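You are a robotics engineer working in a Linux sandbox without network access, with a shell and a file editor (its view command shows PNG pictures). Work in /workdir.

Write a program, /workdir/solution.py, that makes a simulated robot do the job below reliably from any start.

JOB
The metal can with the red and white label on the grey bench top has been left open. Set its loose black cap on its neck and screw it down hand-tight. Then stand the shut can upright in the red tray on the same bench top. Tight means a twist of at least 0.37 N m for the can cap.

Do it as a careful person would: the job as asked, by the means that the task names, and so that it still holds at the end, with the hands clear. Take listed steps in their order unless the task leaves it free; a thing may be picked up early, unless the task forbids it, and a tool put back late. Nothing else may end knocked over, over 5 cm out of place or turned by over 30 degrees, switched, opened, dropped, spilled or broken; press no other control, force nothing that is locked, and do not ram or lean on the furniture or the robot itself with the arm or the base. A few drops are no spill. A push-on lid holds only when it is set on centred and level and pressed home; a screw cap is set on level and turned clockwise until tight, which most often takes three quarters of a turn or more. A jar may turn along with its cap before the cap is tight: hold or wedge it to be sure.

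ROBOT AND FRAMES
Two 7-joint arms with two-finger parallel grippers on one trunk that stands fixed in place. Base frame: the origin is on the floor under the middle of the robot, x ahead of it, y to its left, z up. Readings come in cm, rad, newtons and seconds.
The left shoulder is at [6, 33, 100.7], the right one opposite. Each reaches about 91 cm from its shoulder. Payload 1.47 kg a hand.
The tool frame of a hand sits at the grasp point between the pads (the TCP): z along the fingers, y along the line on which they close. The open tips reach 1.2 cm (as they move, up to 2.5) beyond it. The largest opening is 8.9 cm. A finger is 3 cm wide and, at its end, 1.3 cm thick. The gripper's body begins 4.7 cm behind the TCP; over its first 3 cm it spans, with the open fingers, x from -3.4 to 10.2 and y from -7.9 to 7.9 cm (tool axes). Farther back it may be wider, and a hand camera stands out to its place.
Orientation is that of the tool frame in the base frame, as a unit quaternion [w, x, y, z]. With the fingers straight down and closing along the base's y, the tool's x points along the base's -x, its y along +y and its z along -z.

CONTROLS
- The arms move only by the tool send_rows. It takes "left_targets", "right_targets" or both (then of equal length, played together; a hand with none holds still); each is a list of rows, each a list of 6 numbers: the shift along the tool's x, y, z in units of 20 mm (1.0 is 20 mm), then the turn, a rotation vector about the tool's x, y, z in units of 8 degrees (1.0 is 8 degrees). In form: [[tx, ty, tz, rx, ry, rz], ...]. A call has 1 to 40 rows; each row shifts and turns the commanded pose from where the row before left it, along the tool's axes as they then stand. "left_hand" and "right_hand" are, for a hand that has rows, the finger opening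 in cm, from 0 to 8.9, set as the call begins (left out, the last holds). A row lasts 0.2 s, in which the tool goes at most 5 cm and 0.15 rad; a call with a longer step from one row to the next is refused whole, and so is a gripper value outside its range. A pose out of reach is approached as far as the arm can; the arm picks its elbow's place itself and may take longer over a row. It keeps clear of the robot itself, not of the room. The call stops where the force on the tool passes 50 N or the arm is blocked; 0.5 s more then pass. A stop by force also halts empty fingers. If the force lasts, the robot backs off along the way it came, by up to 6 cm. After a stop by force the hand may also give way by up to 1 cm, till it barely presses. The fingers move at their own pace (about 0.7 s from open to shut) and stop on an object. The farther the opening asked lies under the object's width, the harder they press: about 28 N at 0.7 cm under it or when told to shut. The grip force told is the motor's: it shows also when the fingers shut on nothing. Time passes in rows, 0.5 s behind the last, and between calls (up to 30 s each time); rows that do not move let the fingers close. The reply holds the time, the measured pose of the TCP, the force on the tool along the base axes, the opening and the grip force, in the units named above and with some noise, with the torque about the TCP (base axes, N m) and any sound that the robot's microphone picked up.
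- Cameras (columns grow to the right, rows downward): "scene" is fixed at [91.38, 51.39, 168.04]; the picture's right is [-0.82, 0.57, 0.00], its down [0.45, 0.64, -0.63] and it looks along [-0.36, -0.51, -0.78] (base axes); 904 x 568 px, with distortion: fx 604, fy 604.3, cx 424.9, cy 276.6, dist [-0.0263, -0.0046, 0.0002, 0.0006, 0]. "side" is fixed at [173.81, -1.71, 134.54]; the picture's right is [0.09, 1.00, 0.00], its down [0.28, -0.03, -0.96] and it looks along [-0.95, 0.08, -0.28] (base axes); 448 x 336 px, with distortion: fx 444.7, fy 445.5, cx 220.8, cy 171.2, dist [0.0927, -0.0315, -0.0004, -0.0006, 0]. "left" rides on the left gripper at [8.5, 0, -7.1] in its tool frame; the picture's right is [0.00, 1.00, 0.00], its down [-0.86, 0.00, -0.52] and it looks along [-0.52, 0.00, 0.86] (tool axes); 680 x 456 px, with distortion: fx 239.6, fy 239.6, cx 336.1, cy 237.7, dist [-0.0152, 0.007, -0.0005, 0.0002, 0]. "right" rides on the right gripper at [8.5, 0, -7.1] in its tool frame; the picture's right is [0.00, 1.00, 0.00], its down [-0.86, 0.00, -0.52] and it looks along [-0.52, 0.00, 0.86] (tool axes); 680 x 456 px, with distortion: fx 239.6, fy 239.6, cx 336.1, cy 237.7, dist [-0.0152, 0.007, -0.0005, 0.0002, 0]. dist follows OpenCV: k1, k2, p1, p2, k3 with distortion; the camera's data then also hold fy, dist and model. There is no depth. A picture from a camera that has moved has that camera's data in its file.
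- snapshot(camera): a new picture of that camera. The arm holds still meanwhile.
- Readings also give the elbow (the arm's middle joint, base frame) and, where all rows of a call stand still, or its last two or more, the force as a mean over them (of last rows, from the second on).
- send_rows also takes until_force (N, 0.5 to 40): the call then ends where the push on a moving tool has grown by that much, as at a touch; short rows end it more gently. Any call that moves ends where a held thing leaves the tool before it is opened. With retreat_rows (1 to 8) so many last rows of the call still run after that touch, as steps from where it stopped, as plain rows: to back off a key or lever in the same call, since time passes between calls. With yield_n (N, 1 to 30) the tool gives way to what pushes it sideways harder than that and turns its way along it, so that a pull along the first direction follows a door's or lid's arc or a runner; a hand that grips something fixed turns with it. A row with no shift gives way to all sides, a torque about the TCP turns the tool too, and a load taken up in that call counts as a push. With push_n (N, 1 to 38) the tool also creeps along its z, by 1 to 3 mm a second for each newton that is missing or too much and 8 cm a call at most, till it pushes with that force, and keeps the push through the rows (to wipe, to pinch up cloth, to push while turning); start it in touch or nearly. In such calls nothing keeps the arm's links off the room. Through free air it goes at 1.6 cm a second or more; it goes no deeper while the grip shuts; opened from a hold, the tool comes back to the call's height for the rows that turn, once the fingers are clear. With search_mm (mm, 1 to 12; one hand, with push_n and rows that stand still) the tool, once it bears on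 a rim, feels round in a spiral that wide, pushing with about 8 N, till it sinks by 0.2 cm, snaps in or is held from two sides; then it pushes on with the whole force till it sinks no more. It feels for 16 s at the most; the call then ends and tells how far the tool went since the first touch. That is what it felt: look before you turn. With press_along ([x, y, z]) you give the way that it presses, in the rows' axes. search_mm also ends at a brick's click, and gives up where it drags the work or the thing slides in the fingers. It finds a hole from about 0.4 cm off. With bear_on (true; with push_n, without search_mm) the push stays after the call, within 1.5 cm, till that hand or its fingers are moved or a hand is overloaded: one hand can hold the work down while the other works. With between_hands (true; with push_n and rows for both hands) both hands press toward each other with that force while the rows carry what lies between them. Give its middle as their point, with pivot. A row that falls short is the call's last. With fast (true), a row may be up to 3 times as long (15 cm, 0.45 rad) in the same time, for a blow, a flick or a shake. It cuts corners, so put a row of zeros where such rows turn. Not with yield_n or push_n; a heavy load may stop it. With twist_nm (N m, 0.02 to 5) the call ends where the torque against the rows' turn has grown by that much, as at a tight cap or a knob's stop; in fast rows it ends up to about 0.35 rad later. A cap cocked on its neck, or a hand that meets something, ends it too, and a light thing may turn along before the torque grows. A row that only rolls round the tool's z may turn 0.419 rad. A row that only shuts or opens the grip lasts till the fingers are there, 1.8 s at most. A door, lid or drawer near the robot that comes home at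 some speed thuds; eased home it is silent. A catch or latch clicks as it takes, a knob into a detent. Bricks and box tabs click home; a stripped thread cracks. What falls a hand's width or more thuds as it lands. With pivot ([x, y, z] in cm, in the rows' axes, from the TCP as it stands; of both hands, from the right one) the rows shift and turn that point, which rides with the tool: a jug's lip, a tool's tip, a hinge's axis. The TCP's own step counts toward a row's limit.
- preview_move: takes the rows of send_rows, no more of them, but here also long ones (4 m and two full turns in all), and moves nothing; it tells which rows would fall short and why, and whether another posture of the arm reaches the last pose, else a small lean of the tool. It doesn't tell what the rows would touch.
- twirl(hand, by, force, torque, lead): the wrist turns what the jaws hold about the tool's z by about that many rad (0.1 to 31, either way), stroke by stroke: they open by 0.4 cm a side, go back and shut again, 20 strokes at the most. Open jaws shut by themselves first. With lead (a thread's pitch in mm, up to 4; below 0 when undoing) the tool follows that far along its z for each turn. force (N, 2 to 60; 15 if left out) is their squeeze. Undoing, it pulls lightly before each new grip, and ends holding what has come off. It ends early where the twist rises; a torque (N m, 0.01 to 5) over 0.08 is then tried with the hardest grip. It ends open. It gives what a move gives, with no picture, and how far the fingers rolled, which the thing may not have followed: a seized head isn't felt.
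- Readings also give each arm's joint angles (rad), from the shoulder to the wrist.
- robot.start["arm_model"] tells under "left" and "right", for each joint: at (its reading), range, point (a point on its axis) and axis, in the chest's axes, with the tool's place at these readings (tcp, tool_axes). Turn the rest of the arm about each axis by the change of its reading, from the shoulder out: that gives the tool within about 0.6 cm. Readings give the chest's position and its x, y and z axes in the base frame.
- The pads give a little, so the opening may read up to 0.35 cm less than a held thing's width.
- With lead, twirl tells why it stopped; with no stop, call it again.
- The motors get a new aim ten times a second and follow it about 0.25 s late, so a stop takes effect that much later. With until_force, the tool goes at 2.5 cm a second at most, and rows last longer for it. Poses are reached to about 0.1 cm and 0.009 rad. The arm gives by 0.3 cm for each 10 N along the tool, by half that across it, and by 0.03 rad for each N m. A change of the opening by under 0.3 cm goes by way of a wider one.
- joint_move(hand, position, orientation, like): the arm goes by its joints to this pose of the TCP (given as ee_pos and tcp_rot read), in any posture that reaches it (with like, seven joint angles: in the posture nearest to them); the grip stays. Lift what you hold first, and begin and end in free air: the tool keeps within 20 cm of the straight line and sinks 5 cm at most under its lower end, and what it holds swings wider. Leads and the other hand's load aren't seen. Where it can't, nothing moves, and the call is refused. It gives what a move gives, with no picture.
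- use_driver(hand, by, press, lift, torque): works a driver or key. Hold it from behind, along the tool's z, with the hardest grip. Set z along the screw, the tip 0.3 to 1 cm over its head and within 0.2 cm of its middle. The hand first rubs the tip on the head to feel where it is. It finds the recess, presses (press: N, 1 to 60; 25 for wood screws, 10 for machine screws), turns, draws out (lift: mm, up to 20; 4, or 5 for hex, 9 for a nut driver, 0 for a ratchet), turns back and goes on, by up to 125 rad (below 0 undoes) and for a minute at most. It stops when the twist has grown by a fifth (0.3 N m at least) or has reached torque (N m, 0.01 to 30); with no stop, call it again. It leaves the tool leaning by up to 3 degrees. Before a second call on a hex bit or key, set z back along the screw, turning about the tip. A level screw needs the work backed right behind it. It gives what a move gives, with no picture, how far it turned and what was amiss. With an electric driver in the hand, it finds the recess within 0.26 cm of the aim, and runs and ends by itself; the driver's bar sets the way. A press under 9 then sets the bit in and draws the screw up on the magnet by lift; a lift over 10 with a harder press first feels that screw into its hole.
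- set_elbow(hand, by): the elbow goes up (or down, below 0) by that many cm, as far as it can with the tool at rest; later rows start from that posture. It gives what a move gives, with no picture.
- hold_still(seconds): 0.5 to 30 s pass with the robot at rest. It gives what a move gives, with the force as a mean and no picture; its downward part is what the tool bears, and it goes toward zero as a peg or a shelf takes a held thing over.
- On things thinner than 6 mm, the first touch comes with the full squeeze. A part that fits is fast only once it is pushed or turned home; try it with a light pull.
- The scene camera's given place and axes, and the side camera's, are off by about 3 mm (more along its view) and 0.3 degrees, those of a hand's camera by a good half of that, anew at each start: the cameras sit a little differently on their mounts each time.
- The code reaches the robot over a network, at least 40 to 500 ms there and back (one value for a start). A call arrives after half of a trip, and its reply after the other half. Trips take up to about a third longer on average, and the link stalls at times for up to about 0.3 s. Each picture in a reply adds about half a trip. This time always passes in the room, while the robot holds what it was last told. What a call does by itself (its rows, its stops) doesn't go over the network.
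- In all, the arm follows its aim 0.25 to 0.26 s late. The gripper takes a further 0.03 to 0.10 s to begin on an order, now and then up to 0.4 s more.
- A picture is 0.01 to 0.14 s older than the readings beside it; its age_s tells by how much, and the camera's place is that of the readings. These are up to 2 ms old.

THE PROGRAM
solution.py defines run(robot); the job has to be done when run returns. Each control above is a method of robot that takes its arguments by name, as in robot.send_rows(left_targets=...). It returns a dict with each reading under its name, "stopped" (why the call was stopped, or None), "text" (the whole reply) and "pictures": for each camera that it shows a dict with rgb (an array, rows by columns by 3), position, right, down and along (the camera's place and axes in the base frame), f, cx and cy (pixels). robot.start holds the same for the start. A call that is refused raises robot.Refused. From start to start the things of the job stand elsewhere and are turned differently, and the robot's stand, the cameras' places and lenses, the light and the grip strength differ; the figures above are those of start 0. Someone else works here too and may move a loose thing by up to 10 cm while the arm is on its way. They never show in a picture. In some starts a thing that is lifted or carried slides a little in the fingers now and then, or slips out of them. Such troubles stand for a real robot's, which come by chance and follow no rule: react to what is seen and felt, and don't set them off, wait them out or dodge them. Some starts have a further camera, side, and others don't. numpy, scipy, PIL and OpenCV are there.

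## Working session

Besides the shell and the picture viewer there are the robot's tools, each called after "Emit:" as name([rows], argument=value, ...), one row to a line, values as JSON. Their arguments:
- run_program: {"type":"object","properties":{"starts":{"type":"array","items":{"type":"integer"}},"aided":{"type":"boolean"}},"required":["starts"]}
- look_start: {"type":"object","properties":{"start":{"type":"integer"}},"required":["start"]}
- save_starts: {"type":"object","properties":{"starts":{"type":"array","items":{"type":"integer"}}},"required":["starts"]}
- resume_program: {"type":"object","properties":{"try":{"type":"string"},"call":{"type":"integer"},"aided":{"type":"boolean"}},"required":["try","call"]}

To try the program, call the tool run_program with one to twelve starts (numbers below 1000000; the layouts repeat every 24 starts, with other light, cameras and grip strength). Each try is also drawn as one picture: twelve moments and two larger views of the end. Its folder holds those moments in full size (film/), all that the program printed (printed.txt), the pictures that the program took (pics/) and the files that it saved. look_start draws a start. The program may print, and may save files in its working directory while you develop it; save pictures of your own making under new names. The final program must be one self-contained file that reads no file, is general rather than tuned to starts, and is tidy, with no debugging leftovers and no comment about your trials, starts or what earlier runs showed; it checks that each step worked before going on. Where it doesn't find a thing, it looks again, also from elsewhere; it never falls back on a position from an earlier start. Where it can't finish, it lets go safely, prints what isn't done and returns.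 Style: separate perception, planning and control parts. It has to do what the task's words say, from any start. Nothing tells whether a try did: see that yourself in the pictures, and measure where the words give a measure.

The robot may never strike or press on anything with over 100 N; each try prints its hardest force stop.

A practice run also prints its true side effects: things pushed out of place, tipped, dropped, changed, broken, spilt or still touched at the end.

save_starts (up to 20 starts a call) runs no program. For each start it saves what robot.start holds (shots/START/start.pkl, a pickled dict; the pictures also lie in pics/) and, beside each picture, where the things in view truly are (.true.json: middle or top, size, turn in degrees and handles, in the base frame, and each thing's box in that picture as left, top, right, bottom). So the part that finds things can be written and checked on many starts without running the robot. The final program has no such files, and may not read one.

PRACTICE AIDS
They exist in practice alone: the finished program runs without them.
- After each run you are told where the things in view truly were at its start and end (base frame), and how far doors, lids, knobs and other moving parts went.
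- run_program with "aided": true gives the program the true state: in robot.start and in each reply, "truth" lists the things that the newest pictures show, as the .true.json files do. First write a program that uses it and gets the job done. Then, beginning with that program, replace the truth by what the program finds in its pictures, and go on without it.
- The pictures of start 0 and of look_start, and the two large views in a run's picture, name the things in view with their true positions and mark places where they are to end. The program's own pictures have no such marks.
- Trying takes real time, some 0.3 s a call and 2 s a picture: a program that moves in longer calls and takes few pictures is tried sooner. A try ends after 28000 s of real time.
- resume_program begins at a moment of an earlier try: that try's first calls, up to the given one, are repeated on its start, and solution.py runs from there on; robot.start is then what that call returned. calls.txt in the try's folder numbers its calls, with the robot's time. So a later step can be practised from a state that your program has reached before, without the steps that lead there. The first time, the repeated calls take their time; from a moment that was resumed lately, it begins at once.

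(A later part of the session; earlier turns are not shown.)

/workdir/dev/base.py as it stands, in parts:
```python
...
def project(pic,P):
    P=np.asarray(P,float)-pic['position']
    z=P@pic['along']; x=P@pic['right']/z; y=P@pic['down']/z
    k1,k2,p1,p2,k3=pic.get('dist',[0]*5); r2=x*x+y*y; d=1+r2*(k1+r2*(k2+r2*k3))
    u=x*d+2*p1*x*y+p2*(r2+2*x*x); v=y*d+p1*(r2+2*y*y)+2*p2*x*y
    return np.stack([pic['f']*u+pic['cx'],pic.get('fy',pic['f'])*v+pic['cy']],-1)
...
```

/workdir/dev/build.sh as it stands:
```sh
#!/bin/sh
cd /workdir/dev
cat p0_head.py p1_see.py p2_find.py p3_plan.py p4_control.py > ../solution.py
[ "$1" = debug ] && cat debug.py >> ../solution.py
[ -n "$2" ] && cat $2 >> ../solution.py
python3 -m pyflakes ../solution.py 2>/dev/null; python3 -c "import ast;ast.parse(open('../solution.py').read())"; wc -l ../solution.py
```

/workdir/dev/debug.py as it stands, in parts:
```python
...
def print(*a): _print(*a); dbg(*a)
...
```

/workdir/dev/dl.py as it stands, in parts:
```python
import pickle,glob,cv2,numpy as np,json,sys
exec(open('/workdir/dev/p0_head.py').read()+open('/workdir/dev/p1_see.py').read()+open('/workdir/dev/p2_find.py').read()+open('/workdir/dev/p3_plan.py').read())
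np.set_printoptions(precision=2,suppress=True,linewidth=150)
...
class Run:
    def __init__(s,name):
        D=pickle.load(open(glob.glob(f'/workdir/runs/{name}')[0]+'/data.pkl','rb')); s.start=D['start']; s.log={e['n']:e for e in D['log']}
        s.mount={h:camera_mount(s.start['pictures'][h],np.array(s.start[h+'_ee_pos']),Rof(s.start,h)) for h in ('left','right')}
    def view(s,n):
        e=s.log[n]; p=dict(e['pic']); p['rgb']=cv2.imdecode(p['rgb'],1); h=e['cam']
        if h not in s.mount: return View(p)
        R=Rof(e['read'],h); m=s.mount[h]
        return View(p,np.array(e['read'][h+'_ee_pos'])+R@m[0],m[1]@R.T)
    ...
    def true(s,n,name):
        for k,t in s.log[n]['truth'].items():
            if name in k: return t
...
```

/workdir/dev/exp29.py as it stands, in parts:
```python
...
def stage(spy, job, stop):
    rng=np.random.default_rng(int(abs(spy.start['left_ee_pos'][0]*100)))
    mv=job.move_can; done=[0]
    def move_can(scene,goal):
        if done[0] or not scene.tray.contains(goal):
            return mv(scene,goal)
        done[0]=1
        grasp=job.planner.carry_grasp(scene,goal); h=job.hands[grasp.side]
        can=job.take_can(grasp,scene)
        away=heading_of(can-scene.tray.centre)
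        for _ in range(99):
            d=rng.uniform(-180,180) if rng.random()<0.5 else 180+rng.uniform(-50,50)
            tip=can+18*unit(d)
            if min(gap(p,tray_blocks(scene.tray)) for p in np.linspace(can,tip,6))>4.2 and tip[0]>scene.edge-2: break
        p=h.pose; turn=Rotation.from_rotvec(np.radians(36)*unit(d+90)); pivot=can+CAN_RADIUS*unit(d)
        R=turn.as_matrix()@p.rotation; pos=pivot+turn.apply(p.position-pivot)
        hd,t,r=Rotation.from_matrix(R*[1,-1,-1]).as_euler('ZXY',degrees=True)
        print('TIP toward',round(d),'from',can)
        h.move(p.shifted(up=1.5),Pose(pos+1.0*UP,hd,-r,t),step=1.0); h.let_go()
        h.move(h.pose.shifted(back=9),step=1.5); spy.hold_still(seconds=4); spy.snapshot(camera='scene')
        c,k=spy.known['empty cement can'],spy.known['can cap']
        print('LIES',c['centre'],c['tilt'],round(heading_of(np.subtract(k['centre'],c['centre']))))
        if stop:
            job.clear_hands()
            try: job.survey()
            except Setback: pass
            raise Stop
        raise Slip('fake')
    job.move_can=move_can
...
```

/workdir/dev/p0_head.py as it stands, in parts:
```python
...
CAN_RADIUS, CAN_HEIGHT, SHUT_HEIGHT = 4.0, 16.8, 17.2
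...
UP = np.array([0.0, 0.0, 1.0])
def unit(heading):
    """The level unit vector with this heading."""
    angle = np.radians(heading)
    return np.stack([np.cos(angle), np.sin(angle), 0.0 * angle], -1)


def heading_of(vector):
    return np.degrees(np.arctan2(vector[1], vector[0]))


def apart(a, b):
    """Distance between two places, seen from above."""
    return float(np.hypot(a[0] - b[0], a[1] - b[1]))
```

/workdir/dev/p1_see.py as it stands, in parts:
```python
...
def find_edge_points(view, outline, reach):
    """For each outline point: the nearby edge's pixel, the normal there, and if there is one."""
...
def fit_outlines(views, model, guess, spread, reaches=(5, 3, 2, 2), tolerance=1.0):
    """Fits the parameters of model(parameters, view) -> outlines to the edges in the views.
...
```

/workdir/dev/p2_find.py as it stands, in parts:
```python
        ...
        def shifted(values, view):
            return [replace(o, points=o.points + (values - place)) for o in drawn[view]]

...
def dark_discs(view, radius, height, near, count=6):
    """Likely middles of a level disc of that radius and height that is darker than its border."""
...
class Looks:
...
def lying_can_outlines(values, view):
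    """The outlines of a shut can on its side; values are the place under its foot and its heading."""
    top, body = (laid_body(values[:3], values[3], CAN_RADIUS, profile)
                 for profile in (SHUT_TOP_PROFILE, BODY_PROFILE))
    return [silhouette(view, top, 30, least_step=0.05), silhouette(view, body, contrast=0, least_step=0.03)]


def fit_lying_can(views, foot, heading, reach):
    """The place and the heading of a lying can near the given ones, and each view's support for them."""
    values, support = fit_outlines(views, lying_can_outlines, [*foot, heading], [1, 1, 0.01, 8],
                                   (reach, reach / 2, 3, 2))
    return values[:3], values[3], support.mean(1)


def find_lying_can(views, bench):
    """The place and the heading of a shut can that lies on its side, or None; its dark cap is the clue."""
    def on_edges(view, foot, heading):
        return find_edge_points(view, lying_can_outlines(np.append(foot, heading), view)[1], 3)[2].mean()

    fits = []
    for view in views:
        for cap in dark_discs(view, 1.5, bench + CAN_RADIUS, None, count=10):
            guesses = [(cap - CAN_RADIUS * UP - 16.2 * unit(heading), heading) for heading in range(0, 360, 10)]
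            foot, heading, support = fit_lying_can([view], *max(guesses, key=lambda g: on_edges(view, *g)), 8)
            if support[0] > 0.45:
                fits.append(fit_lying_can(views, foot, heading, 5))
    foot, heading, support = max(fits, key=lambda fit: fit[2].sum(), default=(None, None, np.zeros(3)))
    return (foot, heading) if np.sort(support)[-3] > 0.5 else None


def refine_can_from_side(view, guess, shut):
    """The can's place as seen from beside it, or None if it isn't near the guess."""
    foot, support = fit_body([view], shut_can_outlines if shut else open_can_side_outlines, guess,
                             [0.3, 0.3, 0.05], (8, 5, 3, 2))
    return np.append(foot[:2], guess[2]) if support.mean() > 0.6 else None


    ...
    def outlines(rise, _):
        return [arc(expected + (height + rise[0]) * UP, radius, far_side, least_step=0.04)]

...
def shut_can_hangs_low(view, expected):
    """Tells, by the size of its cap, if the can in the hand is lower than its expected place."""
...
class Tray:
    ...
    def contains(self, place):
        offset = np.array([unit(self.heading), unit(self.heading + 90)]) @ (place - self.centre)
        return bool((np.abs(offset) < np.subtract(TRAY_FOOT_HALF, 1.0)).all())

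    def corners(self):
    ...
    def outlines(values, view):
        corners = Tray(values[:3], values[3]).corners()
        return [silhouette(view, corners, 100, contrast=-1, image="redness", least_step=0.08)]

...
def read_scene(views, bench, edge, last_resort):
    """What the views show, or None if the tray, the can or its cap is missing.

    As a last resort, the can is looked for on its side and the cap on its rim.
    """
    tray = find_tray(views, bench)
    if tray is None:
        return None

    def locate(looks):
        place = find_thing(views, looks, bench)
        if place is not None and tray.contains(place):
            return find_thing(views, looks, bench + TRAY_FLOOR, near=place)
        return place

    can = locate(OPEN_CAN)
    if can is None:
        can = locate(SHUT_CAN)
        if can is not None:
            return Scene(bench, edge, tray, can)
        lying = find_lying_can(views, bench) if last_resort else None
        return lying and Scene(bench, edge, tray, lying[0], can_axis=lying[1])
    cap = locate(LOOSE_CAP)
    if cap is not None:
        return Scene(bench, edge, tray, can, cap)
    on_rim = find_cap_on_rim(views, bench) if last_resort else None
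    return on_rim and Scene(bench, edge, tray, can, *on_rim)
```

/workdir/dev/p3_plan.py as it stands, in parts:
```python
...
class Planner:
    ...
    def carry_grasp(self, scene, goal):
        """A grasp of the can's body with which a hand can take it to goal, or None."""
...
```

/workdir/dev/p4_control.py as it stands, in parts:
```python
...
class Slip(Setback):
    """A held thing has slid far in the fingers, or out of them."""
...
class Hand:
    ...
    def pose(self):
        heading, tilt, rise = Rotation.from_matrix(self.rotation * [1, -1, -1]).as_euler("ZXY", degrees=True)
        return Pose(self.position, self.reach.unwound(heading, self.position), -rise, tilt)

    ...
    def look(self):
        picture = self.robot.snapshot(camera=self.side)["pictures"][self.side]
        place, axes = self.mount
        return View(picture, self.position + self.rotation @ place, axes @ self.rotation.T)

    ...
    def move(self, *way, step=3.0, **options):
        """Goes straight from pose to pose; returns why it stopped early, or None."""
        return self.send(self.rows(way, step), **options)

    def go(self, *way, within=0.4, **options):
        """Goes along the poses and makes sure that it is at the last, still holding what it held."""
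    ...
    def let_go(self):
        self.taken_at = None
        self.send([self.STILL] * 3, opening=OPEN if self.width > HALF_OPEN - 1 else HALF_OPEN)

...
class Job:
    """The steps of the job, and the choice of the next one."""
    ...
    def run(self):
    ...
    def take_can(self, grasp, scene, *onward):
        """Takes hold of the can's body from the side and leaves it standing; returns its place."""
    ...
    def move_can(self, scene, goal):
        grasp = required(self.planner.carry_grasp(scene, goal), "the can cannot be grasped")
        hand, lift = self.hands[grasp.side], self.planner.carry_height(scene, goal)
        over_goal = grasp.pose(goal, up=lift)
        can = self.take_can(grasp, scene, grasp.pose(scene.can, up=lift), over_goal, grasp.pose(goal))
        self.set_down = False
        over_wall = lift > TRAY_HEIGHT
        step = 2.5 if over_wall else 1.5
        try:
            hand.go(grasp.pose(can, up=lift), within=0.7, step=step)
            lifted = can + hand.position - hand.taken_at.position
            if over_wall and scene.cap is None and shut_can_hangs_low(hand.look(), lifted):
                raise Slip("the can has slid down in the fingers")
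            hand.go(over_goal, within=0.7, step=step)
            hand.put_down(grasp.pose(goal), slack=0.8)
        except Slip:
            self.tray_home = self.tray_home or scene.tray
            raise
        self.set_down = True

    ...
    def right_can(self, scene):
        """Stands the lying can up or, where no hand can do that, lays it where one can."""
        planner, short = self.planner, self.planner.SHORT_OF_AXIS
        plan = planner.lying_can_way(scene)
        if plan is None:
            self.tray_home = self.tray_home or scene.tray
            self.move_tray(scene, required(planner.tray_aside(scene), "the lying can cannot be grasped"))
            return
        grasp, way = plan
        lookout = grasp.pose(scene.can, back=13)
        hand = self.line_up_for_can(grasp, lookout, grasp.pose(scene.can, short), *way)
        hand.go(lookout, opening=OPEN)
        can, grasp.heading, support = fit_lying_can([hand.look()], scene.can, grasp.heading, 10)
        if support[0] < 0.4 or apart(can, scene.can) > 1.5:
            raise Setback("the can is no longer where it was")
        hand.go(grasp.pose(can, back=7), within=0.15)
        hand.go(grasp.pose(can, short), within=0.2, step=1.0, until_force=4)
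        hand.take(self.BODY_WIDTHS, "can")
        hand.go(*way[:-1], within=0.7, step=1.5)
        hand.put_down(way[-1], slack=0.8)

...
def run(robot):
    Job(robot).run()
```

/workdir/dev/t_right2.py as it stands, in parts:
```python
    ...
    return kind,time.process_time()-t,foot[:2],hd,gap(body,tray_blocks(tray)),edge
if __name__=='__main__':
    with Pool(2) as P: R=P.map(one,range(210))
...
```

```bash
cd /workdir; grep -n "find_tray\|^== \(survey\|move\|take_can\)" runs/061_start476/log.txt | head -16 | cut -c1-150; sed -n '172,187p' runs/061_start476/log.txt | sed 's/F=\[[^]]*\] Tz=[^ ]* //; s/ q=.*ez=[0-9]*//' | cut -c1-150; cd dev; python3 - <<'E'
from dl import *
r=Run('061_start476'); ns=[n for n in sorted(r.log) if 100<n<=133]; print(ns)
tray=Tray(np.array([67.6,31.8,80.]),-152.); ims=[]
for n in ns[-6:]:
    v=r.view(n); im=v.rgb[...,::-1].copy()
    for p in v.project(tray.corners()): cv2.circle(im,tuple(p.astype(int)),3,(0,255,0),-1)
    cv2.putText(im,str(n),(5,20),0,.7,(0,255,255),2); ims.append(cv2.resize(im,(600,400)))
cv2.imwrite('../pics/tr.png',np.vstack([np.hstack(ims[:3]),np.hstack(ims[3:])]))
E
```

```text
8:== survey
14:      find_tray -> Tray(centre=array([67.53, 31.92, 79.78]), heading=np.float64(28.084680930258294)) (0.7s)
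17:      find_tray -> Tray(centre=array([67.53, 31.9 , 79.84]), heading=np.float64(28.117976917314067)) (0.6s)
21:== move_can
22:== take_can
50:== survey
55:      find_tray -> Tray(centre=array([67.61, 31.87, 79.88]), heading=np.float64(27.99573367539922)) (0.3s)
59:== take_can
125:== survey
130:      find_tray -> Tray(centre=array([67.62, 31.8 , 79.99]), heading=np.float64(27.961104642007225)) (0.3s)
134:== move_can
135:== take_can
171:== survey
176:      find_tray -> Tray(centre=array([67.59, 31.84, 79.9 ]), heading=np.float64(27.89236487645408)) (0.3s)
180:== take_can
216:== survey
  #103 [232] r send_ 10  p=[ 53.85 -19.75 115.95] w=8.9  
  #104 [235] l send_ 9  p=[ 53.97  23.95 116.04] w=8.88  
  #105 snap right
  #106 snap left
      find_tray -> Tray(centre=array([67.59, 31.84, 79.9 ]), heading=np.float64(27.89236487645408)) (0.3s)
      find_thing -> None (0.6s)
      find_thing -> [70.38 16.05 80.02] (0.7s)
      read_scene -> Scene(bench=np.float64(80.02000000000001), edge=55.0, tray=Tray(centre=array([67.59, 31.84, 79.9 ]), heading=np.float64(27.8923648
== take_can
  #107 [240] r send_ 10  p=[ 50.11 -48.13 117.97] w=8.9  
  #108 [241] l send_ 4  p=[ 58.73  19.05 110.18] w=8.88  
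      preview every row is in reach
  #109 [243] l send_ 3 {'left_hand': 8.9} p=[ 58.74  19.24 101.62] w=8.88  
  #110 snap left
      find_thing -> [70.4  15.92 80.02] (0.1s)
  #111 [244] l send_ 3  p=[61.84 18.23 95.87] w=8.88  
[105, 106, 110, 112, 121, 131, 132]
```

View /workdir/pics/tr.png

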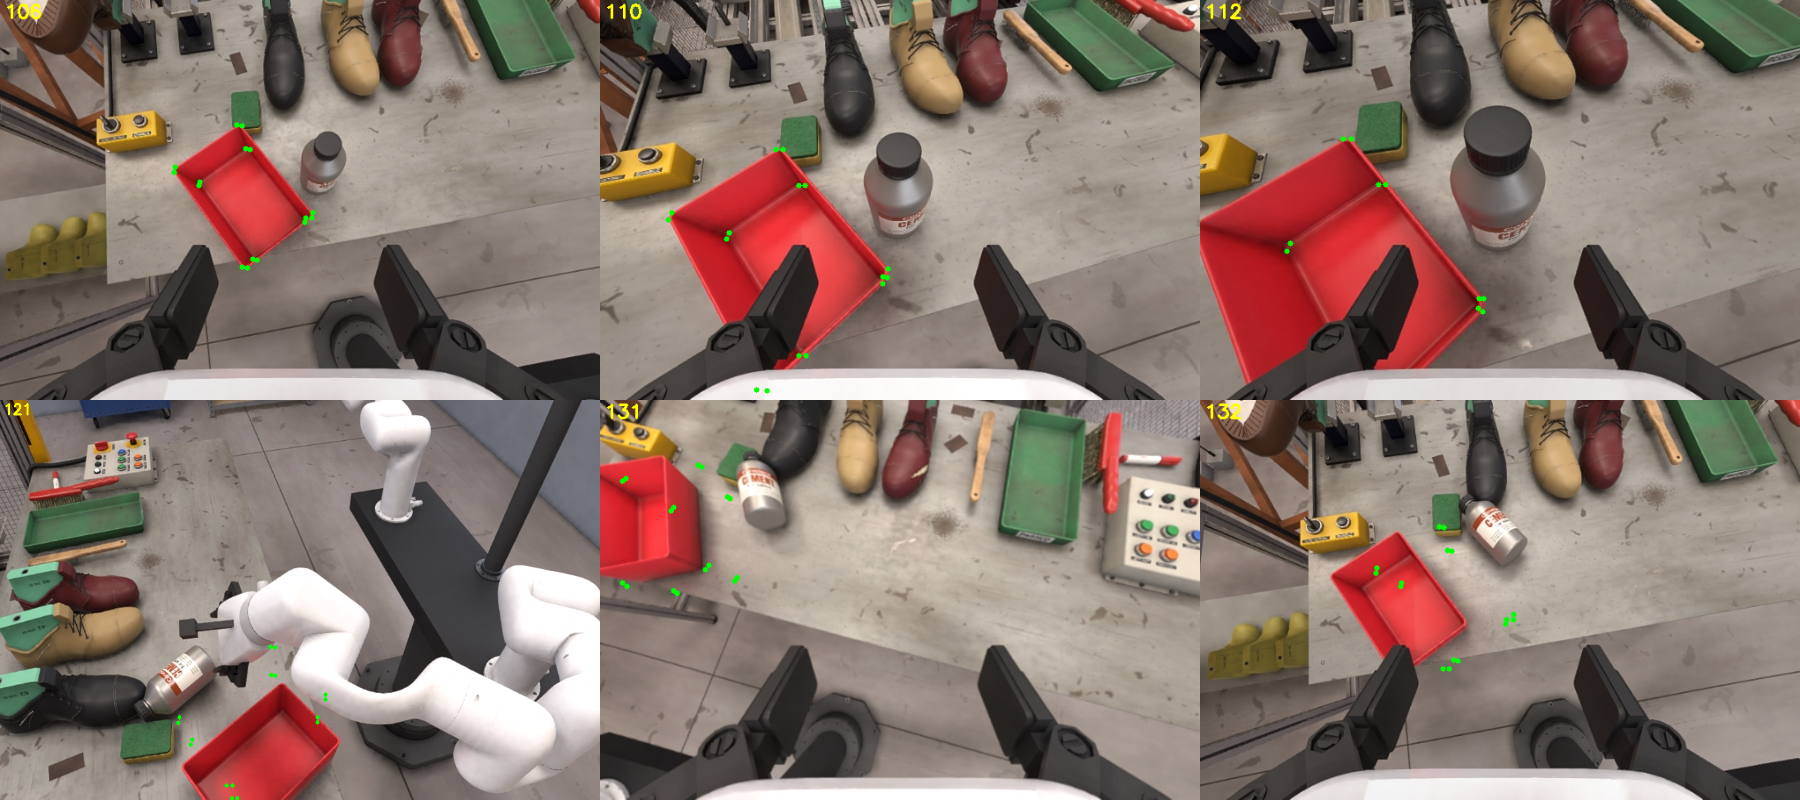

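```bash
cd /workdir; python3 - <<'E'
import glob,re,numpy as np
n=0
for f in sorted(glob.glob('runs/*/log.txt')):
    L=open(f).read().split('\n'); T=[(i,l) for i,l in enumerate(L) if 'TRUE rts tray' in l]
    P=[(i,np.array([float(x) for x in re.findall(r'-?\d+\.?\d*',l)])) for i,l in T]
    F=[(i,np.array([float(x) for x in re.findall(r'-?\d+\.?\d*',l.replace('float64',''))][:4])) for i,l in enumerate(L) if 'find_tray -> Tray' in l]
    n+=1
    S=P if P else F
    for (i,a),(j,b) in zip(S,S[1:]):
        d=np.hypot(*(a[:2]-b[:2]))
        if d>2.5:
            st=[l for l in L[i:j] if l.startswith('== ') or 'Setback' in l]
            print(f[5:-8],'T' if P else 'F',f'{d:.1f}',(b-a).round(1),[s[:40] for s in st[-3:]])
print(n)
E
```

```text
022_start17 T 6.1 [-0.2  6.1  0.   0.  -3. ] ['== survey', '== move_can', '== take_can']
025_start41 T 15.7 [ 0.7 15.7  0.   0.  -3. ] ['== survey', '== move_can', '== take_can']
025_start41 T 16.4 [ 0.5 16.4  0.   0.  -1. ] ['== survey', '== move_can', '== take_can']
026_start1 T 12.0 [ -1.  -12.    0.1   1.   26. ] []
026_start22 T 10.7 [ -0.8 -10.7   0.1   0.   22. ] ['== clear_hands', '== survey', '== move_tray']
026_start41 T 11.7 [ -1.  -11.7  -0.1   0.   25. ] []
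027_start109 T 13.8 [ -0.6 -13.8   0.    0.    1. ] ['== take_can', 'Setback: it did not come to stand where ', '== clear_hands']
061_start476 T 8.8 [0.5 8.8 0.  0.  0. ] ['== clear_hands', '== survey', '== take_can']
223
```

```bash
cd /workdir/dev; python3 - <<'E'
def sub(path, old, new, n=1):
    s=open(path).read(); assert s.count(old)==n,(path,old,s.count(old)); open(path,'w').write(s.replace(old,new))
s=open('p2_find.py').read()
a=s.index('def fit_lying_can'); b=s.index('def refine_can_from_side')
s=s[:a]+'''def fit_lying_can(views, foot, heading, reach):
    """The place and the heading of a lying can near the given ones, with the support of its outlines."""
    values, support = fit_outlines(views, lying_can_outlines, [*foot, heading], [1, 1, 0.01, 8],
                                   (reach, reach / 2, 3, 2), tolerance=1.5)
    return values[:3], values[3], support


def find_lying_can(views, bench, edge):
    """The place and the heading of a shut can that lies on its side, or None; its dark cap is the clue."""
    def on_edges(view, foot, heading):
        return find_edge_points(view, lying_can_outlines(np.append(foot, heading), view)[1], 3)[2].mean()

    fits = []
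    for view in views:
        for cap in dark_discs(view, 1.5, bench + CAN_RADIUS, None, count=12):
            guesses = [(cap - CAN_RADIUS * UP - 16.2 * unit(heading), heading) for heading in range(0, 360, 10)]
            guesses = [(foot, heading) for foot, heading in guesses if edge - 10 < foot[0] < edge + 30]
            if guesses:
                foot, heading, support = fit_lying_can([view], *max(guesses, key=lambda g: on_edges(view, *g)), 8)
                if support.max() > 0.45:
                    fits.append(fit_lying_can(views, foot, heading, 8))
    if not fits:
        return None
    foot, heading, support = fit_lying_can(views, *max(fits, key=lambda fit: fit[2].sum())[:2], 5)
    return (foot, heading) if np.sort(support[:, 1])[-3] > 0.55 else None


'''+s[b:]
s=s.replace('find_lying_can(views, bench) if','find_lying_can(views, bench, edge) if')
open('p2_find.py','w').write(s)
sub('p4_control.py','if support[0] < 0.4 or','if support.max() < 0.5 or')
sub('p4_control.py','''        try:
            hand.go(grasp.pose(can, up=lift), within=0.7, step=step)
            lifted = can + hand.position - hand.taken_at.position
            if over_wall and scene.cap is None and shut_can_hangs_low(hand.look(), lifted):
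                raise Slip("the can has slid down in the fingers")
            hand.go(over_goal''','''        hand.go(grasp.pose(can, up=lift), within=0.7, step=step)
        lifted = can + hand.position - hand.taken_at.position
        if over_wall and scene.cap is None and shut_can_hangs_low(hand.look(), lifted):
            raise Slip("the can has slid down in the fingers")
        try:
            hand.go(over_goal''')
E
cat > t_lie3.py <<'E'
from dl import *
import os,time,re
from multiprocessing import Pool
_fit=fit_lying_can
def one(name):
    r=Run(name); L=open(f'/workdir/runs/{name}/log.txt').read().split('\n')
    i=next((i for i,l in enumerate(L) if 'find_lying_can' in l),len(L))
    ns=[int(l.split()[0][1:]) for l in L[:i] if ' snap ' in l and 'scene' not in l][-8:]
    edge=float(re.search(r'edge=([\d.]+)','\n'.join(L)).group(1))
    views=[r.view(n) for n in ns]
    c,k=r.true(ns[-1],'cement can'),r.true(ns[-1],'can cap')
    hd=heading_of(np.subtract(k['centre'],c['centre'])); foot=np.array(c['centre'])-8.4*unit(hd); foot[2]=80
    last=[]
    def spy(v,*a):
        o=_fit(v,*a)
        if len(v)>1: last.append(o)
        return o
    globals()['fit_lying_can']=spy; find_lying_can.__globals__['fit_lying_can']=spy
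    t=time.process_time(); out=find_lying_can(views,80.,edge)
    s=f"{name} tilt {c['tilt']} z {c['centre'][2]} {'FOUND' if out else 'none '} {time.process_time()-t:.0f}s"
    if last:
        f,h,sup=last[-1]; s+=f" err {(f-foot)[:2]} {(h-hd+180)%360-180:.1f} third {np.sort(sup[:,1])[-3]:.2f} mean {sup.mean(0)} good {sum(apart(x[0],foot)<1 for x in last)-1}"
        bad=[x for x in last if apart(x[0],foot)>4]
        if bad: s+=f" | far-bad third {max(np.sort(x[2][:,1])[-3] for x in bad):.2f} mean {max(x[2].mean() for x in bad):.2f}"
    return s
if __name__=='__main__':
    names=[os.path.basename(d) for a in sys.argv[1:] for d in sorted(glob.glob('/workdir/runs/'+a))]
    with Pool(2) as P:
        for s in P.imap(one,names): print(s,flush=True)
E
python3 t_lie3.py '061_start47[67]' '061_start48[0123467]' '060*' '059*' 032_start322 046_start60
```

```text
061_start476 tilt 90 z 84.0 FOUND 35s err [ 0.07 -0.03] 0.5 third 0.88 mean [0.47 0.86] good 6 | far-bad third 0.53 mean 0.32
061_start477 tilt 90 z 84.0 FOUND 34s err [-0.21 -0.07] 0.9 third 0.83 mean [0.65 0.74] good 6 | far-bad third 0.42 mean 0.20
061_start480 tilt 90 z 4.0 none  32s err [22.22 60.87] 107.1 third 0.38 mean [0.24 0.22] good -1 | far-bad third 0.43 mean 0.23
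061_start481 tilt 90 z 4.0 FOUND 31s err [25.98 43.19] -71.2 third 0.60 mean [0.2  0.39] good -1 | far-bad third 0.60 mean 0.29
061_start482 tilt 90 z 84.0 FOUND 39s err [-0.11  0.09] 0.0 third 0.85 mean [0.74 0.83] good 12 | far-bad third 0.60 mean 0.32
061_start483 tilt 90 z 84.0 FOUND 29s err [ 0.05 -0.01] -0.2 third 0.82 mean [0.67 0.72] good 5 | far-bad third 0.43 mean 0.25
061_start484 tilt 90 z 84.0 FOUND 28s err [ 0.02 -0.12] -0.2 third 0.68 mean [0.55 0.56] good 2 | far-bad third 0.50 mean 0.37
061_start486 tilt 90 z 84.0 FOUND 27s err [ 0.01 -0.01] -0.1 third 0.72 mean [0.44 0.65] good 3 | far-bad third 0.57 mean 0.37
061_start487 tilt 88 z 83.9 FOUND 24s err [-0.1   0.09] -0.3 third 0.77 mean [0.74 0.68] good 8 | far-bad third 0.58 mean 0.39
060_start440 tilt 90 z 83.9 FOUND 30s err [0.29 0.  ] 6.9 third 0.67 mean [0.21 0.55] good 2 | far-bad third 0.55 mean 0.28
060_start441 tilt 90 z 84.0 FOUND 32s err [0.09 0.01] 0.4 third 0.93 mean [0.74 0.84] good 12 | far-bad third 0.53 mean 0.25
060_start443 tilt 90 z 84.0 FOUND 28s err [0.09 0.15] -0.3 third 0.78 mean [0.62 0.71] good 9 | far-bad third 0.52 mean 0.30
060_start445 tilt 90 z 84.0 FOUND 32s err [0.05 0.12] -0.2 third 0.93 mean [0.73 0.84] good 8 | far-bad third 0.62 mean 0.25
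060_start446 tilt 91 z 83.9 FOUND 24s err [0.21 0.05] -0.5 third 0.70 mean [0.63 0.62] good 5 | far-bad third 0.48 mean 0.44
060_start449 tilt 90 z 84.0 FOUND 23s err [-0.07  0.17] 0.6 third 0.82 mean [0.68 0.77] good 6 | far-bad third 0.72 mean 0.36
060_start450 tilt 90 z 84.0 FOUND 34s err [-0.   -0.03] -0.1 third 0.82 mean [0.46 0.76] good 8 | far-bad third 0.53 mean 0.30
060_start455 tilt 90 z 84.0 FOUND 30s err [-0.02  0.03] 0.0 third 0.75 mean [0.61 0.67] good 7 | far-bad third 0.40 mean 0.41
060_start456 tilt 90 z 84.0 FOUND 31s err [0.32 0.29] -0.3 third 0.65 mean [0.42 0.59] good 9 | far-bad third 0.58 mean 0.35
059_start440 tilt 90 z 84.0 FOUND 29s err [0.14 0.12] -0.2 third 0.85 mean [0.47 0.71] good 5 | far-bad third 0.62 mean 0.34
059_start441 tilt 90 z 84.0 FOUND 41s err [0.14 0.09] 0.3 third 0.85 mean [0.58 0.81] good 8 | far-bad third 0.65 mean 0.37
059_start442 tilt 0 z 88.4 none  26s err [21.82 63.83] 70.9 third 0.48 mean [0.2 0.4] good -1 | far-bad third 0.48 mean 0.31
059_start443 tilt 90 z 84.0 FOUND 50s err [0.03 0.01] 0.4 third 0.83 mean [0.7  0.77] good 11 | far-bad third 0.57 mean 0.29
059_start444 tilt 90 z 4.0 none  40s err [99.23 95.34] -70.6 third 0.33 mean [0.26 0.26] good -1 | far-bad third 0.50 mean 0.27
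059_start445 tilt 90 z 84.0 FOUND 49s err [-0.05  0.17] 0.2 third 0.88 mean [0.73 0.81] good 11 | far-bad third 0.78 mean 0.37
059_start446 tilt 90 z 84.0 FOUND 39s err [0.06 0.03] -0.4 third 0.68 mean [0.74 0.6 ] good 9 | far-bad third 0.62 mean 0.32
059_start448 tilt 90 z 83.9 FOUND 49s err [0.13 0.24] -0.0 third 0.80 mean [0.57 0.75] good 9 | far-bad third 0.45 mean 0.32
059_start449 tilt 90 z 84.0 FOUND 40s err [-0.04  0.04] 0.2 third 0.87 mean [0.72 0.83] good 7 | far-bad third 0.57 mean 0.25
059_start450 tilt 90 z 84.0 FOUND 45s err [ 0.01 -0.07] -0.1 third 0.87 mean [0.47 0.83] good 6 | far-bad third 0.52 mean 0.25
059_start455 tilt 90 z 84.0 FOUND 44s err [-0.06  0.05] -0.3 third 0.77 mean [0.65 0.67] good 10 | far-bad third 0.43 mean 0.22
Still running in the background as job /tmp/bash_jobs.1000/f49880124f48 (pid 10480).
```

```bash
cd /workdir/dev; sed -i 's/if np.sort(support\[:, 1\])\[-3\] > 0.55 else None/if support[:, 1].mean() > 0.5 else None/' p2_find.py; grep -n "support\[:, 1\]" p2_find.py; sleep 60; tail -4 /tmp/bash_jobs.1000/f49880124f48/stdout
cat > exp30.py <<'E'
def experiment(spy):
    """A can that is let go of in the lift or in the carry, with a little tilt."""
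    job=Job(spy); rng=np.random.default_rng(int(abs(spy.start['left_ee_pos'][0]*100)))
    mv=job.move_can; n=[0]
    def move_can(scene,goal):
        if n[0]>=3 or not scene.tray.contains(goal) or scene.tray.contains(scene.can):
            return mv(scene,goal)
        n[0]+=1
        grasp=job.planner.carry_grasp(scene,goal); h=job.hands[grasp.side]
        can=job.take_can(grasp,scene)
        p=h.pose.shifted(up=rng.uniform(5,12)); p=replace(p,lean=p.lean+rng.uniform(-4,14),tilt=rng.choice([-1,1])*rng.uniform(8,18))
        h.move(p,step=2.0); h.let_go(); spy.hold_still(seconds=4); spy.snapshot(camera='scene')
        c,k=spy.known['empty cement can'],spy.known['can cap']
        print('LIES',c['centre'],c['tilt'],round(heading_of(np.subtract(k['centre'],c['centre']))))
        if c['tilt']>10: n[0]=9
        raise Slip('fake')
    job.move_can=move_can
    job.run()
E
./build.sh debug exp30.py
```

```text
272:    return (foot, heading) if support[:, 1].mean() > 0.5 else None
059_start455 tilt 90 z 84.0 FOUND 44s err [-0.06  0.05] -0.3 third 0.77 mean [0.65 0.67] good 10 | far-bad third 0.43 mean 0.22
059_start456 tilt 90 z 84.0 FOUND 52s err [-0.09  0.21] 0.4 third 0.85 mean [0.66 0.82] good 9 | far-bad third 0.75 mean 0.36
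032_start322 tilt 90 z 84.0 FOUND 40s err [-0.08  0.08] -0.2 third 0.78 mean [0.73 0.73] good 8 | far-bad third 0.47 mean 0.25
046_start60 tilt 90 z 84.0 FOUND 48s err [0.06 0.03] 0.0 third 0.85 mean [0.84 0.77] good 12 | far-bad third 0.48 mean 0.40
1700 ../solution.py
```

Emit:
run_program(starts=[476,486,488,489,490,491,492,493,494,495], aided=true)

```text
start 476: the program ran to its end; ended at 520 s after 268 calls; force stops 0; side effects: none; picture: runs/062_start476/film.png
truly, at the start (base frame, cm): empty cement can middle [80.6, 3.9, 88.4], turned -59.0 degrees; red parts tray middle [67.6, 31.8, 84.2], turned -152.0 degrees
truly, at the end (base frame, cm): empty cement can middle [67.7, 32.0, 88.8], turned -66.0 degrees; red parts tray middle [67.6, 31.8, 84.2], turned -152.0 degrees; can cap middle [67.7, 32.0, 96.8], turned -3.0 degrees
truly, parts that move: left out button slides from 0 (shut) to 4 (open) mm: -0 at the start, -0 to -0 on the way, -0 at the end; enabling button slides from 0 (shut) to 4 (open) mm: -0 at the start, -0 to -0 on the way, -0 at the end; mode switch turns from 0 (shut) to 60 (open) degrees: 0 at the start, 0 to 0 on the way, 0 at the end
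The cap is tightened to 0.70 N m.
LIES [71.1, 12.9, 88.6] 3 27
Setback: fake
LIES [70.3, 12.8, 88.4] 0 0
Setback: fake
LIES [70.1, 15.2, 88.4] 1 -135
Setback: fake
Setback: what the left hand held has slipped
Done: the can is shut tight and stands in the tray.

start 486: the program ran to its end; ended at 607 s after 266 calls; force stops 0; side effects: none; picture: runs/062_start486/film.png
truly, at the start (base frame, cm): empty cement can middle [81.4, -7.7, 88.4], turned 77.0 degrees; red parts tray middle [66.1, 33.0, 84.2], turned 35.0 degrees
truly, at the end (base frame, cm): empty cement can middle [66.1, 33.0, 88.8], turned -90.0 degrees; red parts tray middle [66.1, 33.0, 84.2], turned 35.0 degrees; can cap middle [66.1, 33.0, 96.8], turned -160.0 degrees
truly, parts that move: left out button slides from 0 (shut) to 4 (open) mm: -0 at the start, -0 to -0 on the way, -0 at the end; enabling button slides from 0 (shut) to 4 (open) mm: -0 at the start, -0 to -0 on the way, -0 at the end; mode switch turns from 0 (shut) to 60 (open) degrees: 0 at the start, 0 to 0 on the way, 0 at the end
The cap is tightened to 0.63 N m.
LIES [73.9, 21.0, 88.6] 4 -99
Setback: fake
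LIES [84.3, 12.7, 84.0] 90 -5
Setback: fake
Done: the can is shut tight and stands in the tray.

start 488: the program ran to its end; ended at 630 s after 273 calls; force stops 0; side effects: none; picture: runs/062_start488/film.png
truly, at the start (base frame, cm): empty cement can middle [79.3, -1.1, 88.4], turned 147.0 degrees; red parts tray middle [73.3, 27.8, 84.2], turned 116.0 degrees
truly, at the end (base frame, cm): empty cement can middle [73.3, 28.2, 88.8], turned -121.0 degrees; red parts tray middle [73.3, 27.8, 84.2], turned 116.0 degrees; can cap middle [73.3, 28.2, 96.8], turned 98.0 degrees
truly, parts that move: left out button slides from 0 (shut) to 4 (open) mm: -0 at the start, -0 to -0 on the way, -0 at the end; enabling button slides from 0 (shut) to 4 (open) mm: -0 at the start, -0 to -0 on the way, -0 at the end; mode switch turns from 0 (shut) to 60 (open) degrees: 0 at the start, 0 to 0 on the way, 0 at the end
The cap is tightened to 0.62 N m.
LIES [67.7, -2.8, 84.0] 90 -130
Setback: fake
Setback: the left hand did not get through: stopped in row 6 (left hand): the arm was blocked; the commanded pose is now the measured one
Done: the can is shut tight and stands in the tray.

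start 489: the program ran to its end; ended at 409 s after 220 calls; force stops 0; side effects: none; picture: runs/062_start489/film.png
truly, at the start (base frame, cm): empty cement can middle [82.6, -13.9, 88.4], turned 92.0 degrees; red parts tray middle [73.5, 30.3, 84.2], turned -21.0 degrees
truly, at the end (base frame, cm): empty cement can middle [73.4, 30.2, 88.8], turned 102.0 degrees; red parts tray middle [73.5, 30.3, 84.2], turned -21.0 degrees; can cap middle [73.4, 30.2, 96.8], turned 22.0 degrees
truly, parts that move: left out button slides from 0 (shut) to 4 (open) mm: -0 at the start, -0 to -0 on the way, -0 at the end; enabling button slides from 0 (shut) to 4 (open) mm: -0 at the start, -0 to -0 on the way, -0 at the end; mode switch turns from 0 (shut) to 60 (open) degrees: 0 at the start, 0 to 0 on the way, 0 at the end
The cap is tightened to 0.63 N m.
LIES [76.3, 13.2, 88.4] 0 0
Setback: fake
LIES [78.4, 14.4, 88.4] 0 0
Setback: fake
LIES [80.1, 12.2, 88.4] 0 0
Setback: fake
Done: the can is shut tight and stands in the tray.

start 490: the program ran to its end; ended at 577 s after 245 calls; force stops 0; side effects: stock tipped; stock was dropped, not set down; picture: runs/062_start490/film.png
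truly, at the start (base frame, cm): empty cement can middle [73.4, -10.2, 88.4], turned -84.0 degrees; red parts tray middle [70.0, 6.5, 84.2], turned 8.0 degrees
truly, at the end (base frame, cm): empty cement can middle [-31.0, -48.9, 4.0], turned -73.0 degrees; red parts tray middle [69.9, 7.1, 84.2], turned 7.0 degrees
truly, parts that move: left out button slides from 0 (shut) to 4 (open) mm: -0 at the start, -0 to -0 on the way, -0 at the end; left in button slides from 0 (shut) to 4 (open) mm: -0 at the start, -0 to -0 on the way, -0 at the end; right out button slides from 0 (shut) to 4 (open) mm: -0 at the start, -0 to -0 on the way, -0 at the end; right in button slides from 0 (shut) to 4 (open) mm: -0 at the start, -0 to -0 on the way, -0 at the end; enabling button slides from 0 (shut) to 4 (open) mm: -0 at the start, -0 to -0 on the way, -0 at the end
The cap is tightened to 0.71 N m.
LIES [70.3, -7.1, 88.4] 0 0
Setback: fake
LIES [-31.0, -48.9, 4.0] 90 21
Setback: fake
Setback: could not find the can, its cap or the tray
Setback: could not find the can, its cap or the tray
Setback: could not find the can, its cap or the tray
Not done: the can is shut tight, but it does not stand in the tray.

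start 491: the program ran to its end; ended at 531 s after 249 calls; force stops 0; side effects: none; picture: runs/062_start491/film.png
truly, at the start (base frame, cm): empty cement can middle [70.3, -10.2, 88.4], turned 180.0 degrees; red parts tray middle [70.4, 23.0, 84.2], turned 70.0 degrees
truly, at the end (base frame, cm): empty cement can middle [70.4, 23.3, 88.8], turned -111.0 degrees; red parts tray middle [70.5, 23.2, 84.2], turned 71.0 degrees; can cap middle [70.4, 23.3, 96.8], turned 77.0 degrees
truly, parts that move: left out button slides from 0 (shut) to 4 (open) mm: -0 at the start, -0 to -0 on the way, -0 at the end; enabling button slides from 0 (shut) to 4 (open) mm: -0 at the start, -0 to -0 on the way, -0 at the end; mode switch turns from 0 (shut) to 60 (open) degrees: 0 at the start, 0 to 0 on the way, 0 at the end
The cap is tightened to 0.65 N m.
LIES [75.0, -4.8, 84.0] 90 -51
Setback: fake
Done: the can is shut tight and stands in the tray.

start 492: the program ran to its end; ended at 612 s after 269 calls; force stops 0; side effects: none; picture: runs/062_start492/film.png
truly, at the start (base frame, cm): empty cement can middle [83.6, -0.6, 88.4], turned 136.0 degrees; red parts tray middle [71.0, 47.4, 84.2], turned -54.0 degrees
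truly, at the end (base frame, cm): empty cement can middle [70.9, 47.9, 88.8], turned 175.0 degrees; red parts tray middle [71.0, 47.4, 84.2], turned -54.0 degrees; can cap middle [70.9, 47.9, 96.8], turned 42.0 degrees
truly, parts that move: left out button slides from 0 (shut) to 4 (open) mm: -0 at the start, -0 to -0 on the way, -0 at the end; enabling button slides from 0 (shut) to 4 (open) mm: -0 at the start, -0 to -0 on the way, -0 at the end; mode switch turns from 0 (shut) to 60 (open) degrees: 0 at the start, 0 to 0 on the way, 0 at the end
The cap is tightened to 0.68 N m.
LIES [89.2, 24.3, 84.0] 90 -16
Setback: fake
Done: the can is shut tight and stands in the tray.

start 493: the program ran to its end; ended at 631 s after 258 calls; force stops 0; side effects: none; picture: runs/062_start493/film.png
truly, at the start (base frame, cm): empty cement can middle [66.8, 3.0, 88.4], turned 38.0 degrees; red parts tray middle [72.8, 29.7, 84.2], turned 80.0 degrees
truly, at the end (base frame, cm): empty cement can middle [72.8, 30.2, 88.8], turned -85.0 degrees; red parts tray middle [72.9, 30.0, 84.2], turned 81.0 degrees; can cap middle [72.8, 30.2, 96.8], turned -116.0 degrees
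truly, parts that move: left out button slides from 0 (shut) to 4 (open) mm: -0 at the start, -0 to -0 on the way, -0 at the end; enabling button slides from 0 (shut) to 4 (open) mm: -0 at the start, -0 to -0 on the way, -0 at the end; mode switch turns from 0 (shut) to 60 (open) degrees: 0 at the start, 0 to 0 on the way, 0 at the end
The cap is tightened to 0.61 N m.
LIES [86.1, -6.0, 84.0] 90 12
Setback: fake
Done: the can is shut tight and stands in the tray.

start 494: the program ran to its end; ended at 573 s after 263 calls; force stops 0; side effects: none; picture: runs/062_start494/film.png
truly, at the start (base frame, cm): empty cement can middle [79.8, 9.1, 88.4], turned 151.0 degrees; red parts tray middle [67.0, 30.9, 84.2], turned -78.0 degrees
truly, at the end (base frame, cm): empty cement can middle [67.2, 30.9, 88.8], turned 127.0 degrees; red parts tray middle [67.0, 30.9, 84.2], turned -78.0 degrees; can cap middle [67.2, 30.9, 96.8], turned -15.0 degrees
truly, parts that move: left out button slides from 0 (shut) to 4 (open) mm: -0 at the start, -0 to -0 on the way, -0 at the end; enabling button slides from 0 (shut) to 4 (open) mm: -0 at the start, -0 to -0 on the way, -0 at the end; mode switch turns from 0 (shut) to 60 (open) degrees: 0 at the start, 0 to 0 on the way, 0 at the end
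The cap is tightened to 0.62 N m.
LIES [70.6, 10.6, 88.4] 0 0
Setback: fake
LIES [72.8, 7.7, 88.4] 0 0
Setback: fake
LIES [73.8, 8.7, 88.4] 0 0
Setback: fake
Done: the can is shut tight and stands in the tray.

start 495: the program ran to its end; ended at 680 s after 287 calls; force stops 0; side effects: none; picture: runs/062_start495/film.png
truly, at the start (base frame, cm): empty cement can middle [81.8, -9.2, 88.4], turned 41.0 degrees; red parts tray middle [71.6, 40.3, 84.2], turned 15.0 degrees
truly, at the end (base frame, cm): empty cement can middle [71.8, 40.5, 88.8], turned 47.0 degrees; red parts tray middle [71.6, 40.3, 84.2], turned 15.0 degrees; can cap middle [71.8, 40.5, 96.8], turned 14.0 degrees
truly, parts that move: left out button slides from 0 (shut) to 4 (open) mm: -0 at the start, -0 to -0 on the way, -0 at the end; enabling button slides from 0 (shut) to 4 (open) mm: -0 at the start, -0 to -0 on the way, -0 at the end; mode switch turns from 0 (shut) to 60 (open) degrees: 0 at the start, 0 to 0 on the way, 0 at the end
The cap is tightened to 0.62 N m.
LIES [88.9, 20.9, 84.0] 90 -12
Setback: fake
Done: the can is shut tight and stands in the tray.
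```

```bash
cd /workdir; L=runs/062_start488/log.txt; n=$(grep -n "^Setback: the left" $L | head -1 | cut -d: -f1); sed -n "$((n-20)),$((n+22))p" $L | grep -v "find_thing\|find_tray\|can cap" | cut -c1-200; for s in 486 488 491 492 493 495; do echo "--- $s"; awk '/^== right_can/{p=1} /^== clear_hands/{p=0} p' runs/062_start$s/log.txt | grep "preview left\|preview right\|joint\|REFUSED\|until_force': 3" | sed 's/F=.*w=/w=/; s/stopped in row.*/STOP/' | cut -c1-170; done
```

```text
  #152 snap left
      read_scene -> None (6.2s)
  #153 [347] r send_ 14  p=[ 53.77 -41.67 115.89] F=[-1.  0. -1.] Tz=-0.01 w=8.83 q=[-1.7  1.4  2.3  2.1 -1.3  1.4  0.4] ez=109  
  #154 [348] r send_ 1  p=[ 54.08 -41.99 116.  ] F=[-1. -0. -1.] Tz=-0.01 w=8.83 q=[-1.7  1.4  2.3  2.1 -1.3  1.4  0.4] ez=110  
  #155 [352] l send_ 11  p=[ 70.     4.1  116.01] F=[1. 0. 0.] Tz=-0.02 w=8.92 q=[-0.4  0.9  1.7  1.3 -1.4  1.3  0.7] ez=119  
  #156 snap right
  #157 snap left
      find_lying_can -> (array([73.11,  3.79, 79.99]), np.float64(230.1492178830531)) (27.9s)
      read_scene -> Scene(bench=np.float64(79.99000000000001), edge=60.25, tray=Tray(centre=array([73.26, 27.92, 79.99]), heading=np.float64(116.16166917487486)), can=array([73.11,  3.79, 79.99]), cap
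== right_can
  #158 [384] r send_ 3  p=[ 49.83 -48.12 118.23] F=[-0. -1.  0.] Tz=0.01 w=8.83 q=[-1.7  1.6  2.4  2.  -1.1  1.5  0. ] ez=105  
  #159 [390] l send_ 21  p=[ 61.44  -5.22 110.56] F=[-1.  0. -0.] Tz=-0.01 w=8.92 q=[ 0.8  1.   2.7 -0.1 -3.1  1.9 -1.5] ez=121  
      preview every row is in reach
  #160 [393] l send_ 6 {'left_hand': 8.9} p=[ 61.58  -5.57 109.48] F=[-0. -0. -1.] Tz=-0.01 w=8.92 q=[ 0.8  1.   2.7 -0.1 -3.1  1.9 -1.6] ez=121 stopped in row 6 (left hand): the arm was blocked; the 
Setback: the left hand did not get through: stopped in row 6 (left hand): the arm was blocked; the commanded pose is now the measured one
== clear_hands
  #161 [395] r joint 0  p=[ 50.03 -48.04 118.04] F=[-0. -1. -0.] Tz=-0.02 w=8.83 q=[-2.2  1.   2.2  2.1 -0.6  1.  -0.3] ez=118  
  #162 [396] r set_e 0 {'by': np.float64(-14.079999999999998)} p=[ 50.06 -48.02 118.04] F=[-0. -1.  0.] Tz=-0.02 w=8.83 q=[-1.7  1.6  2.4  2.  -1.2  1.5  0. ] ez=105  
  #163 [402] l joint 0  p=[ 50.    48.02 118.04] F=[ 0. -0.  0.] Tz=0.0 w=8.92 q=[-2.2  1.   2.2  2.1 -0.5  1.  -0.3] ez=118  
  #164 [403] l set_e 0 {'by': np.float64(-14.269999999999996)} p=[ 50.01  48.03 118.02] F=[-1.  0. -0.] Tz=0.04 w=8.92 q=[-1.7  1.6  2.4  2.  -1.2  1.6  0. ] ez=104  
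== survey
  #165 [406] r send_ 10  p=[ 54.11 -19.89 116.26] F=[-0. -0.  0.] Tz=0.02 w=8.83 q=[-1.3  1.1  2.3  2.1 -1.3  1.3  0.8] ez=118  
  #166 [409] l send_ 9  p=[ 54.06  23.98 115.95] F=[-0.  1. -0.] Tz=-0.01 w=8.92 q=[-1.4  1.2  2.3  2.1 -1.4  1.4  0.8] ez=115  
  #167 snap right
  #168 snap left
      read_scene -> None (1.8s)
  #169 [414] r send_ 6  p=[ 65.88 -32.26 115.72] F=[ 0. -1.  0.] Tz=-0.02 w=8.83 q=[-1.2  1.1  2.   1.7 -1.3  1.4  0.5] ez=117  
  #170 [415] r send_ 1  p=[ 66.04 -31.98 116.  ] F=[ 0.  0. -0.] Tz=0.0 w=8.83 q=[-1.2  1.   2.   1.7 -1.3  1.4  0.5] ez=117  
  #171 [417] l send_ 7  p=[ 52.2   44.49 115.78] F=[-0. -0. -1.] Tz=0.0 w=8.92 q=[-1.7  1.5  2.4  2.1 -1.4  1.5  0.5] ez=108  
  #172 [418] l send_ 1  p=[ 51.89  43.91 116.07] F=[-1. -1. -1.] Tz=0.01 w=8.92 q=[-1.7  1.4  2.4  2.2 -1.3  1.5  0.5] ez=108  
  #173 snap right
  #174 snap left
--- 486
  #178 [414] l send_ 5 {'until_force': 3} p=[64.05 11.3  84.56] w=7.91 q=[-0.9  1.5  1.5  1.9 -1.6  1.   0.2] ez=104 STOP
  #213 [522] r send_ 8 {'until_force': 3} p=[67.62 12.2  90.53] w=7.91 q=[-0.2  1.2  1.2  1.6 -2.7  0.5  1.7] ez=109 STOP
--- 488
  #196 [501] l send_ 8 {'until_force': 3} p=[72.7   3.98 90.39] w=7.88 q=[-0.3  1.2  1.1  1.8  0.4 -0.9 -1.2] ez=110 STOP
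--- 491
  #173 [410] r send_ 8 {'until_force': 3} p=[72.41 -5.41 90.47] w=7.7 q=[-0.7  1.2  1.3  1.8 -2.7  0.6  1.7] ez=110 STOP
--- 492
  #159 [387] l send_ 5 {'until_force': 3} p=[70.31  4.54 84.5 ] w=7.86 q=[-0.5  1.6  1.6  1.5 -1.5  1.1 -0.1] ez=101 STOP
  #194 [495] r send_ 8 {'until_force': 3} p=[72.9   6.09 90.86] w=7.92 q=[-0.3  1.2  1.2  1.5 -2.6  0.5  1.7] ez=109 STOP
--- 493
  #155 [399] r send_ 5 {'until_force': 3} p=[69.55 -6.04 84.53] w=7.65 q=[-0.6  1.5  1.5  1.6 -1.5  1.  -0. ] ez=103 STOP
  #188 [504] l send_ 8 {'until_force': 3} p=[72.59 -7.62 90.53] w=7.9 q=[ 1.   1.1 -0.9  1.6 -0.4 -0.7  1. ] ez=111 STOP
--- 495
  #168 [422] l send_ 5 {'until_force': 3} p=[69.5   7.19 84.52] w=7.9 q=[-0.6  1.5  1.6  1.6 -1.5  1.  -0. ] ez=102 STOP
  #208 [540] r send_ 8 {'until_force': 3} p=[72.62  2.32 90.8 ] w=7.76 q=[-0.4  1.1  1.1  1.6 -2.7  0.5  1.8] ez=111 STOP
```

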